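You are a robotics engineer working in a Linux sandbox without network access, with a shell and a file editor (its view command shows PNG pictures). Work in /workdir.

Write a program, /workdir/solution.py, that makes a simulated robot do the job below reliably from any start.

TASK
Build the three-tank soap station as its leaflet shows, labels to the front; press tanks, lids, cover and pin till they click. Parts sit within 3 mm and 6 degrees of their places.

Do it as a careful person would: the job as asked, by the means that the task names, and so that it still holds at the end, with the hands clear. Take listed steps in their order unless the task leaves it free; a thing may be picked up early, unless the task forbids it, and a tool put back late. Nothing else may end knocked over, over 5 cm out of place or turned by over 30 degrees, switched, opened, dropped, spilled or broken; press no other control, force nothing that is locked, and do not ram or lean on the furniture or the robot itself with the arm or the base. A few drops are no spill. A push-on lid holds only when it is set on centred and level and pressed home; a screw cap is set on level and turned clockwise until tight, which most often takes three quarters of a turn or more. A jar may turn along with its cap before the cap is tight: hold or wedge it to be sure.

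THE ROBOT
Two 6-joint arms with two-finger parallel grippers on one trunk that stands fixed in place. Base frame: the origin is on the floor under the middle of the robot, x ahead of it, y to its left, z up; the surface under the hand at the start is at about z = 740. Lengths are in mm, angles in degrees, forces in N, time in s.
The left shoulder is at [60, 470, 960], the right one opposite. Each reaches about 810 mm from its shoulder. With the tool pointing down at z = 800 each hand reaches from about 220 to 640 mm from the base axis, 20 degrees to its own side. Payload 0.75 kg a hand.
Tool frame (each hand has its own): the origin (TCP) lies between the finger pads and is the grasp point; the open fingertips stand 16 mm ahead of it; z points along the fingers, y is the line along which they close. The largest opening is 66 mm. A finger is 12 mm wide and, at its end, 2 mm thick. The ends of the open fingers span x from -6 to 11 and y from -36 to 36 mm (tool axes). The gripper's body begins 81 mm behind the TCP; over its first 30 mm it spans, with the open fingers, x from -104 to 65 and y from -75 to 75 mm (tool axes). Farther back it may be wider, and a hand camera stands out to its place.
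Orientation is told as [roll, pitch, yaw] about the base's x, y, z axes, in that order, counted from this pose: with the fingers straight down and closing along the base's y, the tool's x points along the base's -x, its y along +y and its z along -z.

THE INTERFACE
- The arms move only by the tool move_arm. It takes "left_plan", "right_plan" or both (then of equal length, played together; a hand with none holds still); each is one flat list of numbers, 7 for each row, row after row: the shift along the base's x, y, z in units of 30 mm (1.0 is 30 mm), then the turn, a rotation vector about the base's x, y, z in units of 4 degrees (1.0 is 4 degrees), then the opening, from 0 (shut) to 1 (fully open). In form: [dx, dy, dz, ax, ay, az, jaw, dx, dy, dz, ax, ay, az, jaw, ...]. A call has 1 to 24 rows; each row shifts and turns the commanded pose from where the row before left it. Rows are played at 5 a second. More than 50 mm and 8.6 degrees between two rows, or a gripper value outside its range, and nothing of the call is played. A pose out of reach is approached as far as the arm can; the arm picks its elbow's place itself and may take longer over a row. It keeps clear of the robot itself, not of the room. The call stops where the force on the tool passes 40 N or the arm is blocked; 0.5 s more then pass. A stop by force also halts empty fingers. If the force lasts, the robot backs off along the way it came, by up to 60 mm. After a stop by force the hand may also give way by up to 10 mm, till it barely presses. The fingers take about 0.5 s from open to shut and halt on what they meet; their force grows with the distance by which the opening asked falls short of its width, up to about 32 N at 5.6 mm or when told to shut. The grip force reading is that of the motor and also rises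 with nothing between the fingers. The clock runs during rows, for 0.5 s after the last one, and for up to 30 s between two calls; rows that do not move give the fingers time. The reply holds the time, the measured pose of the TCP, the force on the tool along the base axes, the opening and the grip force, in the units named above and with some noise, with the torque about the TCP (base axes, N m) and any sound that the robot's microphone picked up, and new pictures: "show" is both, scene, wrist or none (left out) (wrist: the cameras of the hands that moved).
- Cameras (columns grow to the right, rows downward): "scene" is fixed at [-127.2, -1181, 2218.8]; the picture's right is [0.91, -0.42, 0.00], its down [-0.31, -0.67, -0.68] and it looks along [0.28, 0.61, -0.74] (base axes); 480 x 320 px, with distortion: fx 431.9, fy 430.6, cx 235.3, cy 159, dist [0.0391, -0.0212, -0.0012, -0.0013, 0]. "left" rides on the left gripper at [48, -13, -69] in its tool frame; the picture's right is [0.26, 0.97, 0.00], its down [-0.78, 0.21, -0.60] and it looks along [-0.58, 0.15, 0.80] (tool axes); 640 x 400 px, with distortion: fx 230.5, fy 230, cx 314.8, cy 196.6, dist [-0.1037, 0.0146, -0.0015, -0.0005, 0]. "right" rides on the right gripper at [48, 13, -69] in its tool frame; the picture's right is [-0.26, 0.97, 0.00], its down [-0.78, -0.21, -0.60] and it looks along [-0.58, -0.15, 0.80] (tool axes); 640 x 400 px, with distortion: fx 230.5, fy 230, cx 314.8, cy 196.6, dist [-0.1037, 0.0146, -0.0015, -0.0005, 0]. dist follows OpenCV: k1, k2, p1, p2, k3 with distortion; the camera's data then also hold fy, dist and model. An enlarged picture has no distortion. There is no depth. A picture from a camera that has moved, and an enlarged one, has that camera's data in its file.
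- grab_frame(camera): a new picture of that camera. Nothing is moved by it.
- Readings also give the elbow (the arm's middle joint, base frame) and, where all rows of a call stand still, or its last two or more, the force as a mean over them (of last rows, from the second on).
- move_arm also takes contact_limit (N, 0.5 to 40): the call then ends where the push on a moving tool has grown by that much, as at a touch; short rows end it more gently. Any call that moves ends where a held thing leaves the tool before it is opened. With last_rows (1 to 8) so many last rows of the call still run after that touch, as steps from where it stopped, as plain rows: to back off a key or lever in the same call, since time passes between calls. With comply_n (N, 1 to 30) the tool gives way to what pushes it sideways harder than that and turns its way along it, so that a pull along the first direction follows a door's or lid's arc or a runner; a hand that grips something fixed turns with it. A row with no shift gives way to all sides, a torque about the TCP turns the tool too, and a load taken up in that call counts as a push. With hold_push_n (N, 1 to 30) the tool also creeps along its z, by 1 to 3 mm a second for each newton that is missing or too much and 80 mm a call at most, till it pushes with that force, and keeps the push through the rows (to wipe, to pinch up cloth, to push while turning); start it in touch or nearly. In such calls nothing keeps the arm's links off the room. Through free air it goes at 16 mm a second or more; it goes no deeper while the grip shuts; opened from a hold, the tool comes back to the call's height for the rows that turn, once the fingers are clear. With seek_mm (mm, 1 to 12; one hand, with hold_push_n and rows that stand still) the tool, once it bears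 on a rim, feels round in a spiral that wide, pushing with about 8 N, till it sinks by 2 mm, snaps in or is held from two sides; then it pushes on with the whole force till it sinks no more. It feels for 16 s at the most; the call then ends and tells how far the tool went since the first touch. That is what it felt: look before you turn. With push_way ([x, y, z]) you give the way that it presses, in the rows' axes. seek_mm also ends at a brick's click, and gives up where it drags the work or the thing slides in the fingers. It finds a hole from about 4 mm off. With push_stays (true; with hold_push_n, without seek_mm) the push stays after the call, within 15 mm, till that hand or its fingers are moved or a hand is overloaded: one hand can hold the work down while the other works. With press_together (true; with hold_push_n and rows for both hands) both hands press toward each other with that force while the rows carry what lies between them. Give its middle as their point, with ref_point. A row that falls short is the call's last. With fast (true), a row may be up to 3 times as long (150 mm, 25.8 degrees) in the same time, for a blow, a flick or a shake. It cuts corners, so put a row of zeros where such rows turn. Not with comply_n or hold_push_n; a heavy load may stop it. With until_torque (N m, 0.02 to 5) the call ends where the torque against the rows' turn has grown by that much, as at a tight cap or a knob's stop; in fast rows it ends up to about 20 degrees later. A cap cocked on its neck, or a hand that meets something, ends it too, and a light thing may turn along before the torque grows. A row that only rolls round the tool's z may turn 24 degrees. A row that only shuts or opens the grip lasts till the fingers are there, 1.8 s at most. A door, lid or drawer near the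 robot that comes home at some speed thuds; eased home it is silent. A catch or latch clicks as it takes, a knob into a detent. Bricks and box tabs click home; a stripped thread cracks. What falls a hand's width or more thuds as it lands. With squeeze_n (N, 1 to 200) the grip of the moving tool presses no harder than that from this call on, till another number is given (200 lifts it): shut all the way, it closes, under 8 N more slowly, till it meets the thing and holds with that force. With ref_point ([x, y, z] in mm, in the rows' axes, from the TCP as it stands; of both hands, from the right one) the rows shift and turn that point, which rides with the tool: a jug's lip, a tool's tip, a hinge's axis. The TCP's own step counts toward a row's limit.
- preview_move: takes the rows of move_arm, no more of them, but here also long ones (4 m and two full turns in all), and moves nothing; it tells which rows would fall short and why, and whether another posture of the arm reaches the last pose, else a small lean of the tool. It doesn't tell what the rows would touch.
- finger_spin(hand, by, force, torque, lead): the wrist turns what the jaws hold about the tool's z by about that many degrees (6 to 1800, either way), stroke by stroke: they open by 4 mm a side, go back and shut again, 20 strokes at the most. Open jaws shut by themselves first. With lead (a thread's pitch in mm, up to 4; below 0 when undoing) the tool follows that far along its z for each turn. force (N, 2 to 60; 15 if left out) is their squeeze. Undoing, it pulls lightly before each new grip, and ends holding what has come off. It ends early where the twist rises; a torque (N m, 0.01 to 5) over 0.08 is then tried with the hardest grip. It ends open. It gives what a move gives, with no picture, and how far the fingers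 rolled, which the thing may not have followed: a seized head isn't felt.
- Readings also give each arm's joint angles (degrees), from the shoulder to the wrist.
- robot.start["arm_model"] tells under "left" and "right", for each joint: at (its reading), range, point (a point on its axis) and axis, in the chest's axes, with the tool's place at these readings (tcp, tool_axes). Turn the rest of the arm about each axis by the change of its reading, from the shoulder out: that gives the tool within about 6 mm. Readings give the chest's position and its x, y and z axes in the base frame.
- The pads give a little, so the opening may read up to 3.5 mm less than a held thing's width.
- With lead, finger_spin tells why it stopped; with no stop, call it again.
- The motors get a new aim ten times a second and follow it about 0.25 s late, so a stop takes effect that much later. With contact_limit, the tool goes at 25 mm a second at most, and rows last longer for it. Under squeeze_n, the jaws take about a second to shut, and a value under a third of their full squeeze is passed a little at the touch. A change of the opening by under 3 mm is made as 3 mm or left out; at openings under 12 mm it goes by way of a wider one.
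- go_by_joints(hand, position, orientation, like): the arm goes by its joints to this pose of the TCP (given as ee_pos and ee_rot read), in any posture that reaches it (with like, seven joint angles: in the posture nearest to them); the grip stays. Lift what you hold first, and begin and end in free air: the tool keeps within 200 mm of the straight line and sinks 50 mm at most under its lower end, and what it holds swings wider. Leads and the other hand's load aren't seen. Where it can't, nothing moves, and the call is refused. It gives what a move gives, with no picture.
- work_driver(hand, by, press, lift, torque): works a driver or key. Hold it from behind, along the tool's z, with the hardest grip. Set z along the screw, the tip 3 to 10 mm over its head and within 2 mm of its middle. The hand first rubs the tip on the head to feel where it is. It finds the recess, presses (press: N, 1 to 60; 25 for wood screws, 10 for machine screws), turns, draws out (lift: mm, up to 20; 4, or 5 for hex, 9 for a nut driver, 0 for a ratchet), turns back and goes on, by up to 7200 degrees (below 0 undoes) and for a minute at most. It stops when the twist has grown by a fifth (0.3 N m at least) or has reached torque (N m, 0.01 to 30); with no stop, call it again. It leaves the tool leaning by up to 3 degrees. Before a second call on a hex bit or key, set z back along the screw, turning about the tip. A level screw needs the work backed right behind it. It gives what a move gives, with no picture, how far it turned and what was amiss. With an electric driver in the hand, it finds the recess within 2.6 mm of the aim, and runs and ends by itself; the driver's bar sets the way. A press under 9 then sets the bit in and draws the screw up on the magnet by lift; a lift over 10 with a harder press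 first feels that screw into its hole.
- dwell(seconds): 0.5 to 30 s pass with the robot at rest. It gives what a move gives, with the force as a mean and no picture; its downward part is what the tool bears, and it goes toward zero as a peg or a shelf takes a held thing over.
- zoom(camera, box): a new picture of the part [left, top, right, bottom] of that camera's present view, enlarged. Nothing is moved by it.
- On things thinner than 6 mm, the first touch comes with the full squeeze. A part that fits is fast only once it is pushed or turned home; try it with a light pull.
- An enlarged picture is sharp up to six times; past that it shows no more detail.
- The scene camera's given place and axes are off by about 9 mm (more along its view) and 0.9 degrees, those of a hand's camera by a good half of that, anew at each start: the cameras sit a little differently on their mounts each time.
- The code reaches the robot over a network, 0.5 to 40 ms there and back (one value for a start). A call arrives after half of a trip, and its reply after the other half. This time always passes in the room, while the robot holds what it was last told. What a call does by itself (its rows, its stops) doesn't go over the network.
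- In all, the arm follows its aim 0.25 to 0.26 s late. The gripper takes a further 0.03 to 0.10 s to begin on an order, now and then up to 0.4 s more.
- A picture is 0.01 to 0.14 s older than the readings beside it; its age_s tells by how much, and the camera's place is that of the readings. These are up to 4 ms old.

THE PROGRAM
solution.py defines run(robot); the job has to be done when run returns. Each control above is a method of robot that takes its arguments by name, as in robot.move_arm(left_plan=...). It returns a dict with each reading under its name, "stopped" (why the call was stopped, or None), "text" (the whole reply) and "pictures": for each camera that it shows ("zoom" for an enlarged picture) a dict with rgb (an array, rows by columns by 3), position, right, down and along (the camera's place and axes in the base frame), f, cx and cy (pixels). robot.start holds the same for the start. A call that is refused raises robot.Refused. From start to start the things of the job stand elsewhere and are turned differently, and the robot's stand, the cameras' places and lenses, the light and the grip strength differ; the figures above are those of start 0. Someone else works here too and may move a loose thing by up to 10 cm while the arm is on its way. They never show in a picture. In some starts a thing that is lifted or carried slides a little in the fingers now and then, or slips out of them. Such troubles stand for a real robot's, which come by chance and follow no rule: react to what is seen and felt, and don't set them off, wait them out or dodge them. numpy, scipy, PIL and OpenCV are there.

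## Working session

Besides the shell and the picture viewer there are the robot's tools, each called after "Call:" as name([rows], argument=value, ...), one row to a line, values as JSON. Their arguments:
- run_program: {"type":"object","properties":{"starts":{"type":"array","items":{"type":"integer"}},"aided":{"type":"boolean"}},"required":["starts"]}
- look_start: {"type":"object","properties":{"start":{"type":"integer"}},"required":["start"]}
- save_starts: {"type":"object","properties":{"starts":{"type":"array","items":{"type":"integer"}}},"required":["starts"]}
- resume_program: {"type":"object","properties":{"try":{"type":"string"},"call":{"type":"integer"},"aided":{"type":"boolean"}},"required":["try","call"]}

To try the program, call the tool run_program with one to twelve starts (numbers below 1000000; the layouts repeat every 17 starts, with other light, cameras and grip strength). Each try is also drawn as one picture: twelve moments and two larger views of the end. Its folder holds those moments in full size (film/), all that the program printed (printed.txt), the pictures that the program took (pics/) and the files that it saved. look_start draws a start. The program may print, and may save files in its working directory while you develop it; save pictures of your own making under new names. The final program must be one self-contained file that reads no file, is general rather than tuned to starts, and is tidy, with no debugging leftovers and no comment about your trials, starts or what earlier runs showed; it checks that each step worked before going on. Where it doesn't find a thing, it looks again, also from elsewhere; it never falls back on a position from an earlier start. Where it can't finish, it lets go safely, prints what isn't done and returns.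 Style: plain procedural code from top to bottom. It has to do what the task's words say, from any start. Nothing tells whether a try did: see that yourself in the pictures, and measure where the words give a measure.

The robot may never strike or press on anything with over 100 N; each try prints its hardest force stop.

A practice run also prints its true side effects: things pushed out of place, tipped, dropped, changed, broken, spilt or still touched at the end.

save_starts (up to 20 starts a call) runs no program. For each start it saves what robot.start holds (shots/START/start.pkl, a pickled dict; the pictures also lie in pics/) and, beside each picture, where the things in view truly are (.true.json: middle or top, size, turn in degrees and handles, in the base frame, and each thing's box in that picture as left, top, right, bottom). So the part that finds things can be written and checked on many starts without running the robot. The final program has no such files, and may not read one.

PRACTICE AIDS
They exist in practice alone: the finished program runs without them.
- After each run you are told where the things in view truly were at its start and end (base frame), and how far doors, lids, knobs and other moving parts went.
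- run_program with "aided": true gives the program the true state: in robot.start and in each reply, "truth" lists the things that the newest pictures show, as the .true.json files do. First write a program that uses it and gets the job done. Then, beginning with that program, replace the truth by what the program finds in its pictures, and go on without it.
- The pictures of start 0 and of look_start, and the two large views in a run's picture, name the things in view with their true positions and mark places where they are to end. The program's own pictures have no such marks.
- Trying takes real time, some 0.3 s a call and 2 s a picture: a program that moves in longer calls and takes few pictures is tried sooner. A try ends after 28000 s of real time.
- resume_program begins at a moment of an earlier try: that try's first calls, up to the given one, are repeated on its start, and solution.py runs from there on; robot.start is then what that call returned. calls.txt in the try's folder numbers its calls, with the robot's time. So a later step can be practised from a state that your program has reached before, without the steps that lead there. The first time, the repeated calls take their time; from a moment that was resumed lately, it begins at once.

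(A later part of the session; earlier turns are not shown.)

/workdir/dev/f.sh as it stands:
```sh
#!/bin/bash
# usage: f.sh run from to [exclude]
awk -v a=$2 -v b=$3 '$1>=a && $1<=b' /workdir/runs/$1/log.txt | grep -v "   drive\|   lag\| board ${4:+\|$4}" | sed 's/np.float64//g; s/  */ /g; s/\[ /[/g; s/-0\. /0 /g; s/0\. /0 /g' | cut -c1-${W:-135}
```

View /workdir/dev/m.png

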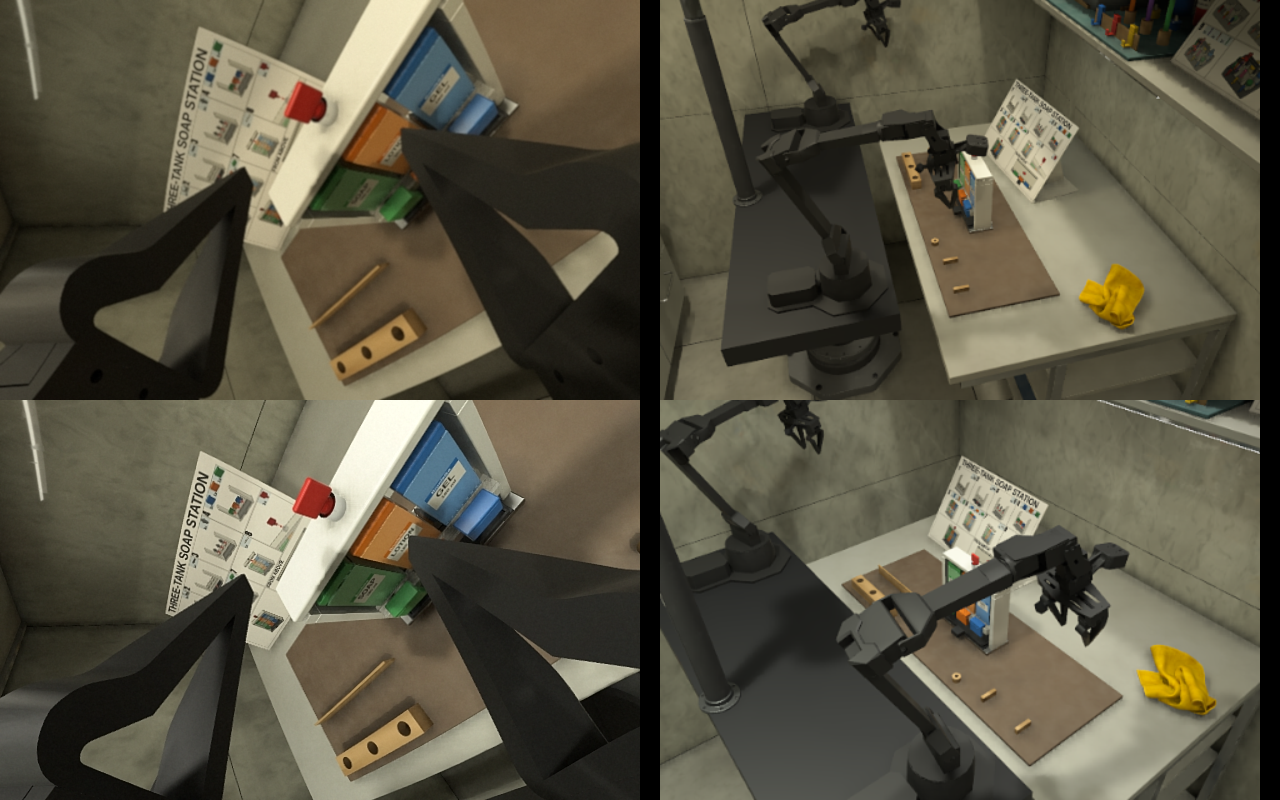

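```bash
cd /workdir && awk '$1>=505 && $1<=575' runs/034_start42/log.txt | grep -v "   lag\| board " | sed 's/np.float64//g; s/  */ /g; s/\[ /[/g; s/-0\. /0 /g; s/0\. /0 /g' | awk '!/ drive /||($1>=512 && $1<=520)' | cut -c1-125 | head -44; echo; awk '$1>=766 && $1<=772' runs/034_start41/log.txt | grep -v "   lag\| board " | sed 's/np.float64//g; s/  */ /g; s/\[ /[/g; s/-0\. /0 /g; s/0\. /0 /g' | cut -c1-110;  W=120 dev/f.sh 034_start38 1030 1052 " stand "
```

```text
506 above [-0.3 -0.2 -0.3 0 0.1 0.2]
507 push 1.5 [-0.4 0.1 2.4 0.1 -0.1 -0.1] [1.6 1.1 1.3] 1.4
508 push 2.0 [-0.4 0.2 0.5 0.1 0.1 -0.2] [3.1 4.9 0.8] 1.4
509 push 5 [0.1 0.6 0.8 0.1 0 -0.3] [-0.8 -1.1 0.5] 1.4
510 push 10 [0.5 0.7 1.4 0.1 0.2 -0.4] [4.6 6.5 8.6] 1.4
511 HEARD ['heard: snap'] None
511 push 15 [0.4 -0.1 2.2 0.3 0 -0.3] [-5.6 -4.1 12.2] 1.4
514 HEARD ['heard: pop'] None
514 drive 2 [1.5 -0.7 2.1] [7.3 7.3 -0.4] [-4 -14 6 0 11 2] [-17 4 -45 1 36 -23] [16 119 41 18 19 12]
515 HEARD ['heard: snap'] None
515 drive 5 [-0.5 1.2 1.3] [6.8 8.1 0.6] [-8 -35 22 0 16 -1] [13 -7 -7 -4 -15 0] [15 119 49 18 13 19]
516 drive 19 [-0.3 -2.1 -1.4] [3. 6. 0.3] [175 -281 461 -750 -343 61] [1 -21 64 -89 -13 135] [16 119 49 18 14 19]
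517 drive 4 [-0.3 0.8 -0.9] [-2.9 -4.9 0.6] [0 82 -38 9 1 -14] [-12 11 -18 110 -23 -142] [15 118 46 13 13 10]
520 stand right 0.46 1415 [0.7 -0.2 -1.1 -0.1 0 -0.1] [1.1 1.2 0.5 0.1 0.1 0.4]
520 seat soap tank 0.51 1542 410 [-0.2 -0.3 -0.5 -0.2 0.4 0.3] [-0.3 -0.1 0.3]
520 truth soap tank [0.6 -0.3 -0.5] tilt 0.4 0 yaw -0.4 off [2.9 -6.1 0 ]
520 CHECKPOINT gel tank
526 inspect gel tank 2 0.38 314 404 324 0
526 plan gel tank [('right', (46.0), 170, 0)]
530 stand right 0.0 0 [0 0 0 0 0 0.] [0.8 0.6 0.6 0.1 0.1 0.1]
531 take gel tank 0.57 519 [-0.7 -3.7 -1.6 -1.9 0.2 0.3]
531 truth gel tank [-5.5 -2.6 -1.6] tilt 1.9 0 yaw -0.3 off [2.9 -6.3 0 ]
534 at grip [0.3 0.2 0.5 0 0.2 0.4]
535 width 44.9 46.0
536 push 1.0 [-1.9 -0.2 -1.2 0 0.1 -0.1] [-1.7 0.1 -2.4] 44.9
538 load gel tank 0.59 545 [2.5 -0.1 0.1 0 1.8 0.4] 0.59 [2.6 -0.1 0.1 -0.1 1.9 0.7] 
538 truth gel tank [-5.7 -0.9 -1.5] tilt 0.1 0 yaw 0.0 off [2.9 -6.3 0 ]
543 stand right 0.39 963 [-1.2 -0.4 -0.1 -0.1 0 0 ] [0.7 0.7 0.6 0.1 0.1 0.1]
543 load gel tank 0.52 1092 [2.6 -0.3 0.4 0 1.8 0.5] 0.52 [2.6 -0.2 0.4 0 1.9 0.7] 
543 truth gel tank [-1.1 0 -1.3] tilt 0.4 0 yaw -0.7 off [2.3 -6.3 0 ]
546 stand right 0.54 470 [-0.3 -0.1 -0.8 -0.1 0.1 0 ] [0.5 0.5 0.5 0.1 0.1 0.1]
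546 load gel tank 0.46 1092 [2.6 -0.2 0.2 0 1.8 0.5] 0.55 [-13.6 -0.5 -2.5 0 -7.5 1.1] SLID
546 truth gel tank [-1.1 -8.5 -1.3] tilt 9.5 0 yaw -1.1 off [2.3 -6.2 0 ]
552 find stand 0.47 0.47 1779 [0.1 -0.6 -0.6 0 -0.1 -0.1]
552 stand left 0.53 1508 [-0.4 0.2 -0.4 0 0 0.1] [2.1 2.1 0.5 0.1 0.1 0.7]
557 stand right 0.41 1007 [-0.1 0.4 -0.1 -0.1 0 0.2] [0.8 0.8 0.5 0.1 0.1 0.2]
557 load gel tank 0.45 1100 [-0.1 -0.1 0.4 0.1 0 -0.1] 0.45 [-0.3 6.4 0.7 -3.6 0 -1.2] 
557 truth gel tank [-1.1 -7.7 -3. ] tilt 0.1 9 yaw -1.5 off [2.2 -6.4 0 ]
560 stand right 0.13 476 [0.5 -2.2 -0.7 0.1 -0.1 0 ] [0.5 0.5 0.5 0.1 0.1 0.1]
560 TROUBLE the stand is not seen where it was
567 stand right 0.33 114 [0.8 0.1 0.3 0 -0.1 -0.1] [0.6 0.6 0.6 0.1 0.1 0.1]
567 load gel tank 0.43 551 [-0.4 -0.1 0.4 0.2 -0.1 -0.2] 0.35 [-4. -0.2 0.4 0.3 -2. -0.1] 
567 truth gel tank [-7.6 -2.8 -2. ] tilt 0.2 9 yaw -0.8 off [1.8 -6.3 0 ]
572 push 1.0 [-0.4 0.2 -2.6 0.2 -0.1 0.3] [-0.7 -1.3 7. ] 44.9

766 push 24 [0.3 -1.2 -1.8 -0.1 -0.1 0.1] [-4.3 -5.8 22.1] 0.0
767 push 27 [0.1 -1.4 -1.9 -0.2 -0.1 0.2] [1.5 0.4 28.2] 0.0
768 push 30 [-0.2 -1.6 -1.7 -0.1 0 0.2] [1.4 4.4 39.5] 0.0
769 HEARD ['stops so far: 1, the hardest at 40 N', 'stopped in row 1 (right hand): the force on the tool passe
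770 TROUBLE the right arm stopped: stopped in row 1 (right hand): the force on the tool passed its limit at 40
771 drive 2 [-0.7 1.5 5.1] [-3.2 -3.1 -3.1] [-3 -3 -14 6 18 -11] [16 13 -121 2 109 20] [16 107 29 22 12 10]
772 drive 3 [-0.4 0.1 -4.5] [-1.5 -1.5 -3.5] [-2 -3 -19 4 21 -11] [-11 20 35 50 -27 -28] [21 111 19 22 9 12]
772 CHECKPOINT lotion lid
1033 at grip [-2.3 -1.6 -1.6 -0.4 0.2 -0.1]
1034 width 25.2 26.0
1035 push 1.0 [-1.4 -1.1 -0.9 -0.2 0.2 0.1] [1.3 0.7 -3.2] 25.2
1037 load lock pin 0.32 132 [-0.9 0.1 -1.8 0.1 -0.1 -0.4] 0.35 [-0.4 0.5 -2.5 1. 1.3 -1.3] 
1037 truth lock pin [-2.3 0.8 0.5] tilt 100.7 100 yaw -0.1 off [1. -3. 0.]
1042 load lock pin 0.26 264 [-0.8 0.2 -1.6 0.2 0.5 -0.7] 0.28 [-0.7 0.3 -0.4 1.6 5.9 -0.8] 
```

```bash
cd /workdir; ls; wc -l src/*; cat dev/build.py; ls runs | tail -20
```

```text
dev
pics
runs
shots
solution.py
src
src_bak_021
src_bak_024
src_bak_026
src_bak_029
start0
   213 src/10_geom.py
   102 src/20_shapes.py
    65 src/25_arm.py
   285 src/30_vision.py
   172 src/40_motion.py
   122 src/45_calib.py
   159 src/50_route.py
    91 src/55_kinds.py
   426 src/60_find.py
   299 src/70_plan.py
   489 src/80_work.py
    68 src/90_main.py
  2491 total
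import glob,sys
src=''.join(open(f).read() for f in sorted(glob.glob('/workdir/src/*.py')))
if len(sys.argv)>1: src+='\n\nimport pickle\nRESUME=None;LAST=99\nnp.set_printoptions(precision=1,suppress=True,linewidth=170)\n'+'\n'.join(f if '=' in f else open(f).read() for f in sys.argv[1:])
open('/workdir/solution.py','w').write(src); compile(src,'s','exec'); print(len(src.splitlines()),'lines')
029_start27
029_start28
029_start29
029_start30
029_start31
029_start32
033_start31
033_start33
033_start34
033_start35
033_start36
033_start37
034_start38
034_start39
034_start40
034_start41
034_start42
034_start43
034_start44
034_start45
```

```bash
cd /workdir; cat src/10_geom.py src/20_shapes.py src/25_arm.py
```

```text
import contextlib
import functools
import itertools
from types import SimpleNamespace as Record

import cv2
import numpy as np
from scipy.optimize import least_squares
from scipy.spatial import ConvexHull
from scipy.spatial.transform import Rotation

# ----------------------------------------------------------------------------
# Rigid poses (4 x 4, mm) and small steps (3 shifts in mm, 3 turns in degrees)
# ----------------------------------------------------------------------------

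DEG = np.pi / 180
EX, EY, EZ = np.eye(3)


def unit(v):
    return v / np.maximum(np.linalg.norm(v, axis=-1, keepdims=True), 1e-9)


def turn(axis, degrees):
    """Rotation matrices; like the helpers below, it also takes stacks."""
    vector = np.asarray(axis, float) * (np.asarray(degrees, float)[..., None] * DEG)
    return Rotation.from_rotvec(vector.reshape(-1, 3)).as_matrix().reshape(*vector.shape, 3)


def rotvec(R):
    return Rotation.from_matrix(R.reshape(-1, 3, 3)).as_rotvec().reshape(R.shape[:-1]) / DEG


def pose(position=(0, 0, 0), R=np.eye(3)):
    T = np.zeros((*np.broadcast_shapes(np.shape(position)[:-1], R.shape[:-2]), 4, 4))
    T[..., :3, :3], T[..., :3, 3], T[..., 3, 3] = R, position, 1
    return T


def inv(T):
    R = np.swapaxes(T[..., :3, :3], -1, -2)
    return pose(-(R @ T[..., :3, 3:])[..., 0], R)


def apply(T, points):
    origin = T[..., :3, 3] if T.ndim == 2 or np.ndim(points) == 1 else T[..., None, :3, 3]
    return np.asarray(points, float) @ np.swapaxes(T[..., :3, :3], -1, -2) + origin


def shifted(T, shift):
    return pose(T[..., :3, 3] + shift, T[..., :3, :3])


def stepped(T, step):
    """T shifted, and turned about its own origin, in the axes of its parent frame."""
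    step = np.asarray(step, float)
    return pose(T[..., :3, 3] + step[..., :3], turn(step[..., 3:], 1) @ T[..., :3, :3])


def step_between(A, B):
    R = B[..., :3, :3] @ np.swapaxes(A[..., :3, :3], -1, -2)
    return np.concatenate([B[..., :3, 3] - A[..., :3, 3], rotvec(R)], -1)


def gap(A, B):
    """Distance and angle between two poses."""
    step = step_between(A, B)
    return np.linalg.norm(step[..., :3], axis=-1), np.linalg.norm(step[..., 3:], axis=-1)


def tilt_of(T):
    return np.arccos(np.clip(T[2, 2], -1, 1)) / DEG


def covariance(*sigmas):
    return np.diag(np.array(sigmas, float) ** 2)


def information(*sigmas):
    return np.linalg.inv(covariance(*sigmas))


# ----------------------------------------------------------------------------
# Shapes: unions of convex solids, with lines drawn on their faces
# ----------------------------------------------------------------------------

def solid(points, bevel=0.0):
    points = np.array(points, float)
    hull = ConvexHull(points)
    rounded = np.round(hull.equations * [1e3, 1e3, 1e3, 20]) + 0.0
    _, first, face = np.unique(rounded, axis=0, return_index=True, return_inverse=True)
    face, planes, edges = face.ravel(), hull.equations[first], []
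    for i, neighbours in enumerate(hull.neighbors):
        for k, j in enumerate(neighbours):
            n1, n2 = planes[face[i], :3], planes[face[j], :3]
            if i < j and n1 @ n2 < 0.9999:
                edges.append((*np.delete(hull.simplices[i], k), n1, n2))
    return Record(points=points, planes=planes, edges=edges, bevel=bevel, triangles=points[hull.simplices],
                  low=points.min(0), high=points.max(0))


def box(x0, x1, y0, y1, z0, z1, bevel=0.0):
    return solid(list(itertools.product((x0, x1), (y0, y1), (z0, z1))), bevel)


def circle(x, y, z, radius, n=20):
    a = np.arange(n) * 2 * np.pi / n
    return np.c_[x + radius * np.cos(a), y + radius * np.sin(a), np.full(n, float(z))]


def lathe(x, y, *profile):
    """A round solid from (radius, height) pairs."""
    return solid(np.vstack([circle(x, y, z, r) for r, z in profile]))


def rectangle(x0, x1, y0, y1, z):
    return [(x0, y0, z), (x1, y0, z), (x1, y1, z), (x0, y1, z)]


def outline(points, normal=EZ):
    """A closed line on a face, such as the rim of a hole or of a label."""
    n = len(points)
    edges = [(i, (i + 1) % n, np.array(normal, float), np.array(normal, float)) for i in range(n)]
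    return Record(points=np.array(points, float), planes=None, edges=edges, bevel=0.0)


def depth_outside(planes, points):
    """For each point and solid, a lower bound of the distance (below zero inside)."""
    flat = points @ planes.flat[:, :3].T + planes.flat[:, 3]
    return np.maximum.reduceat(flat, planes.starts, axis=-1)


def stack_planes(blocks):
    return Record(flat=np.vstack(blocks), starts=np.cumsum([0] + [len(b) for b in blocks[:-1]]))


def make_shape(parts, spacing, slop=0.0):
    """Samples every edge of the parts that is not buried in, or flush with, another part.
    The slop is how far (mm) the edges in a picture may be from those of the shape."""
    solids = [p for p in parts if p.planes is not None]
    planes = stack_planes([p.planes for p in solids])
    corners, rows, offset = np.vstack([p.points for p in parts]), [], 0
    for part in parts:
        for a, b, n1, n2 in part.edges:
            n = max(1, round(np.linalg.norm(part.points[a] - part.points[b]) / spacing))
            drawn = part.planes is None
            rows += [(a + offset, b + offset, (k + 0.5) / n, *n1, *n2, part.bevel, drawn)
                     for k in range(n)]
        offset += len(part.points)
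    rows = np.array(rows)
    a, b = corners[rows[:, 0].astype(int)], corners[rows[:, 1].astype(int)]
    points, n1, n2, drawn = a + (b - a) * rows[:, 2:3], rows[:, 3:6], rows[:, 6:9], rows[:, 10] > 0
    along1, along2 = unit(n2 - n1 * np.sum(n1 * n2, 1)[:, None]), unit(n1 - n2 * np.sum(n1 * n2, 1)[:, None])

    def inside(p):
        return depth_outside(planes, p).min(1) < 0

    covered1, covered2 = inside(points + 0.1 * n1 - 0.2 * along1), inside(points + 0.1 * n2 - 0.2 * along2)
    beyond = inside(points + 0.1 * unit(n1 + n2))
    keep = drawn | ~((covered1 & covered2) | ((covered1 | covered2) & ~beyond))
    return Record(points=points[keep], tangent=unit(b - a)[keep], n1=n1[keep], n2=n2[keep],
                  bevel=rows[keep, 9], smooth=((np.sum(n1 * n2, 1) > 0.85) & ~drawn)[keep],
                  source=rows[keep, :3], corners=corners, solids=solids, planes=planes, slop=slop,
                  low=corners.min(0), high=corners.max(0), centre=(corners.min(0) + corners.max(0)) / 2,
                  radius=np.linalg.norm(np.ptp(corners, axis=0)) / 2)


def ray_hits(shape, start, ends, far=1.0):
    """Which lines from one point toward the ends pass through the shape."""
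    flat, starts = shape.planes.flat, shape.planes.starts
    slope = (ends - start) @ flat[:, :3].T
    slope[np.abs(slope) < 1e-9] = 1e-9
    t = -(flat[:, :3] @ start + flat[:, 3]) / slope
    enter = np.maximum.reduceat(np.where(slope < 0, t, 0.0), starts, axis=1)
    leave = np.minimum.reduceat(np.where(slope > 0, t, far), starts, axis=1)
    return (enter < leave).any(1)


def surface_points(solids, spacing):
    """Points about that far apart on the solids: their corners, then their edges, then their faces."""
    rims, faces = [s.points for s in solids], []
    for a, b in [s.points[list(edge[:2])] for s in solids for edge in s.edges]:
        rims.append(np.linspace(a, b, int(1.5 * np.linalg.norm(b - a) / spacing) + 2))
    for a, b, c in np.vstack([s.triangles for s in solids]):
        n = int(2 * max(np.linalg.norm(b - a), np.linalg.norm(c - a), np.linalg.norm(c - b)) / spacing) + 1
        i, j = np.triu_indices(n + 1)
        faces.append(a + np.outer(i, b - a) / n + np.outer(j - i, c - a) / n)
    points = np.vstack(rims + faces)
    return points[np.unique(np.round(points / spacing) + 0.0, axis=0, return_index=True)[1]]


def box_gap(shape, columns):
    return np.maximum(shape.low[:, None] - columns, columns - shape.high[:, None]).max(0)


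def clearance(points, slack, obstacles, enough=15.0):
    """For each set of points, the least distance from the obstacles, less each point's slack."""
    least, count = np.full(len(points), enough), points.shape[1]
    columns, reach = np.ascontiguousarray(points.transpose(2, 0, 1)), enough + np.broadcast_to(slack, count)
    low, high = columns.min(2).T, columns.max(2).T
    for shape, T in obstacles:
        middle = apply(T, shape.centre)
        sets = np.flatnonzero(np.linalg.norm(middle - np.clip(middle, low, high), axis=1) < shape.radius + reach.max())
        if len(sets) == 0:
            continue
        local = T[:3, :3].T @ (columns[:, sets].reshape(3, -1) - T[:3, 3:])
        near = np.flatnonzero(box_gap(shape, local) < np.tile(reach, len(sets)))
        local, row, spare = local[:, near], sets[near // count], reach[near % count]
        for piece in shape.solids if len(near) else ():
            if (close := box_gap(piece, local) < spare).any():
                distance = (piece.planes[:, :3] @ local[:, close] + piece.planes[:, 3:]).max(0)
                np.minimum.at(least, row[close], distance - spare[close] + enough)
    return least


# ----------------------------------------------------------------------------
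# The kit. Each part's frame is as it sits in the stand: x to the back, z up
# ----------------------------------------------------------------------------

RACK_HOLES = (205, 280, 355)


def stand_parts():
    parts = [box(-40, 40, -108, 108, 0, 10, 0.8), box(32, 40, -93, 93, 10, 20, 0.5),
             box(-32, 32, -94, 94, 62, 78), box(-18, -13, -94, 94, 78, 81.8), box(23, 28, -94, 94, 78, 81.8)]
    for side in (-1, 1):
        parts += [box(-21.5, 31.5, 94 * side, 108 * side, 10, 200, 0.3), outline(circle(5, 101 * side, 200, 4.45))]
    for y in (-60, 0, 60):
        parts += [outline(circle(5, y, 78, 10.4)), outline(rectangle(-28, -22, y - 15.6, y + 15.6, 78))]
    for y in (-90, -30, 30, 90):
        section = ((-3.4, 78), (3.4, 78), (-3.4, 90), (3.4, 90), (0, 98))
        parts.append(solid([(x, y + dy, z) for x in (-10, 20) for dy, z in section]))
    return parts


def board_parts():
    """The board round the stand's first place, with the holders that the parts come in."""
    parts = [box(-184, 133.5, -418.5, 418.5, -10, 0, 1.5), box(-168, -132, 180, 380, 0, 34, 0.5),
             box(-62, -58, 165, 395, 0, 32), lathe(-155, -125, (11.5, 0), (11.5, 14.5))]
    parts += [box(-155, -105, y - 4.5, y + 4.5, 0, 18) for y in (-340, -220)]
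    return parts + [outline(circle(-150, y, 34, 10.4)) for y in RACK_HOLES]


def walls(x, y, thickness, z0, z1):
    return [box(-x, thickness - x, -y, y, z0, z1), box(x - thickness, x, -y, y, z0, z1),
            box(-x, x, -y, thickness - y, z0, z1), box(-x, x, y - thickness, y, z0, z1)]


def pan_parts():
    floor = solid([(x, y * side, z) for x, y in ((-36, 92.5), (31, 92.5), (36, 87.5)) for side in (-1, 1) for z in (0, 4)])
    return [floor, box(-61.3, -36, -14.5, 14.5, 0, 16, 1.0), *walls(36, 89.3, 2.5, 4, 12)]


def pump_parts():
    return [lathe(0, 0, (3, 0), (3, 8)), lathe(0, 0, (8, 8), (10, 10), (10, 32)), lathe(0, 0, (15, 32), (15, 35.7)),
            lathe(0, 0, (8, 35.7), (8, 50), (6, 52)), lathe(0, 0, (8.1, 41.5), (8.1, 44))]


def plate_parts():
    tongue = solid([(x, y * side, z) for y, z in ((15, 28), (15, 15.8), (13, 12.9)) for side in (-1, 1) for x in (4.7, 9.6)])
    return [box(-9.8, -0.5, -22, 22, 0, 28, 1.2), box(-9.8, 9.7, -22, 22, 28, 36, 1.2), tongue]


def tank_parts():
    label = [(-23, y, z) for y, z in ((-20, 41), (20, 41), (20, 69), (-20, 69))]
    return [box(-23, 23, -26, 26, 0, 4), *walls(23, 26, 2.3, 4, 98), outline(label, -EX),
            outline(circle(0, 0, 0, 8.2), -EZ), outline(circle(0, 0, 4, 8.2))]


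def lid_parts():
    return [box(-23, 23, -26, 26, 6.3, 17, 1.4), box(-20, 20, -23, 23, 0, 6.3, 1.0)]


def cover_parts():
    pegs = [lathe(0, y, (2.8, 0), (4, 2), (4, 12)) for y in (-101, 101)]
    boss = [lathe(0, 0, (9.8, 22), (9.8, 35.5)), outline(circle(0, 0, 35.5, 4.4))]
    return [box(-25, 25, -107.8, 107.8, 12, 21.8, 1.5), *boss, *pegs]


def pin_parts():
    flag = box(-3, 3, -12.6, 12.6, 13.9, 35.3, 1.8)
    return [lathe(0, 0, (2.4, 0), (3.9, 1.4), (3.9, 10.8)), lathe(0, 0, (6.9, 10.8), (6.9, 13.9)), flag]


def finger_parts(side):
    """One finger with its tip's inner face at y = 0, in the tool's frame."""
    def inner(z):
        return 0.1 * (16 - z)

    wedge = [(x, y, 16) for x in (-2, 8.1) for y in (0, 1.65)] + [(-14, 25.5, -37.5)]
    wedge += [(x, y, z) for x, z in ((18.7, -37.5), (18.7, -55), (-27.3, -55)) for y in (inner(z), 25.5)]
    knuckle = [(x, y, z) for x, z, _ in circle(18.3, -49.4, 0, 9.1, 16) for y in (inner(z), 25.5)]
    window = [(x, inner(z), z) for x, z in ((1.85, -1.2), (10.2, -43.4), (-15.4, -49.1))]
    mirror = np.array([1, side, 1])
    return [solid(wedge * mirror), solid(knuckle * mirror), box(-15, 19.4, 7.3 * side, 25.5 * side, -81, -55),
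            outline(window * mirror, (0, -side, 0))]


def moved_parts(parts, shift):
    return [outline(p.points + shift, p.edges[0][2]) if p.planes is None else solid(p.points + shift, p.bevel)
            for p in parts]


def fingers_shape(width):
    return make_shape([p for side in (-1, 1) for p in moved_parts(finger_parts(side), side * width / 2 * EY)], 1.5)


STAND = make_shape(stand_parts(), 3)
BOARD = make_shape(board_parts(), 5)
HOLDERS = make_shape(board_parts()[1:], 50)
FINGERS = {side: make_shape(finger_parts(side), 20) for side in (-1, 1)}


def finger_blockers(T, width):
    return [(FINGERS[side], T @ pose(side * width / 2 * EY)) for side in (-1, 1)]


# ----------------------------------------------------------------------------
# Arm kinematics. Joints are counted for both arms as for the right one
# ----------------------------------------------------------------------------

UPPER_ARM, FOREARM, HAND = np.array([60.0, 0, 300]), 300.0, 199.7
JOINT_AXES = (EZ, EY, EY, EZ, EY, EZ)
JOINT_LINKS = (0 * EZ, UPPER_ARM, FOREARM * EZ, 0 * EZ, 0 * EZ, HAND * EZ)
JOINT_LOW = np.array([-120, -80, 24, -170, 10, -170.0])    # inside the real ranges, and clear of the
JOINT_HIGH = np.array([120, 69, 160, 170, 110, 170.0])     # stretched elbow and the straight wrist
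AIM_LOW, AIM_HIGH = np.array([(-174, -103, 16, -174, 4, -174), (174, 69.8, 176, 174, 125, 174)])
MIRROR = {"left": np.array([-1, 1, 1, -1, 1, -1]), "right": np.ones(6)}


def forward(joints):
    """The tool's pose from the shoulder, and each joint's place and axis."""
    R, p, places, axes = np.eye(3), np.zeros((*joints.shape[:-1], 3)), [], []
    for j, (axis, link) in enumerate(zip(JOINT_AXES, JOINT_LINKS)):
        R = R @ turn(axis, joints[..., j])
        places.append(p)
        axes.append(R @ axis)
        p = p + R @ link
    return pose(p, R), np.stack(places, -2), np.stack(axes, -2)


def jacobian(joints):
    """The tool's step for one degree of each joint."""
    T, places, axes = forward(joints)
    return np.hstack([np.cross(axes, T[:3, 3] - places) * DEG, axes]).T


def backward(T):
    """The joints for tool poses from the shoulder: elbow up, wrist bent the one way."""
    x, y, z = np.moveaxis(T[..., :3, 3] - HAND * T[..., :3, 2], -1, 0)
    upper, offset = np.linalg.norm(UPPER_ARM), np.arctan2(UPPER_ARM[0], UPPER_ARM[2])
    bend = np.arccos(np.clip((x * x + y * y + z * z - upper ** 2 - FOREARM ** 2) / (2 * upper * FOREARM), -1, 1))
    lean = np.arctan2(np.hypot(x, y), z) - np.arctan2(FOREARM * np.sin(bend), upper + FOREARM * np.cos(bend))
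    waist, shoulder, elbow = np.arctan2(y, x) / DEG, (lean - offset) / DEG, (bend + offset) / DEG
    W = turn(EY, -shoulder - elbow) @ turn(EZ, -waist) @ T[..., :3, :3]
    wrist = (np.arctan2(W[..., 1, 2], W[..., 0, 2]), np.arccos(np.clip(W[..., 2, 2], -1, 1)),
             np.arctan2(W[..., 2, 1], -W[..., 2, 0]))
    return np.stack([waist, shoulder, elbow, *(np.array(wrist) / DEG)], -1)


def joint_room(joints):
    """How many degrees the nearest joint limit is away."""
    return np.minimum(joints - JOINT_LOW, JOINT_HIGH - joints).min(-1)


def read_pose(reply, hand):
    R = Rotation.from_euler("xyz", reply[hand + "_ee_rot"], degrees=True).as_matrix()
    return pose(reply[hand + "_ee_pos"], R @ np.diag([-1.0, 1, -1]))


def joints_near(joints, T):
    """Joint readings, sharpened by the finer reading of the tool's pose from the shoulder."""
    J, weight = jacobian(joints), information(0.15, 0.15, 0.15, 0.05, 0.05, 0.05)
    miss = step_between(forward(joints)[0], T)
    return joints + np.linalg.solve(J.T @ weight @ J + np.eye(6) / 0.1 ** 2, J.T @ weight @ miss)


def read_joints(reply, hand, shoulder):
    joints = np.delete(reply[hand + "_joint angles"], 2) * MIRROR[hand]
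    return joints_near(joints, shifted(read_pose(reply, hand), -shoulder))
```

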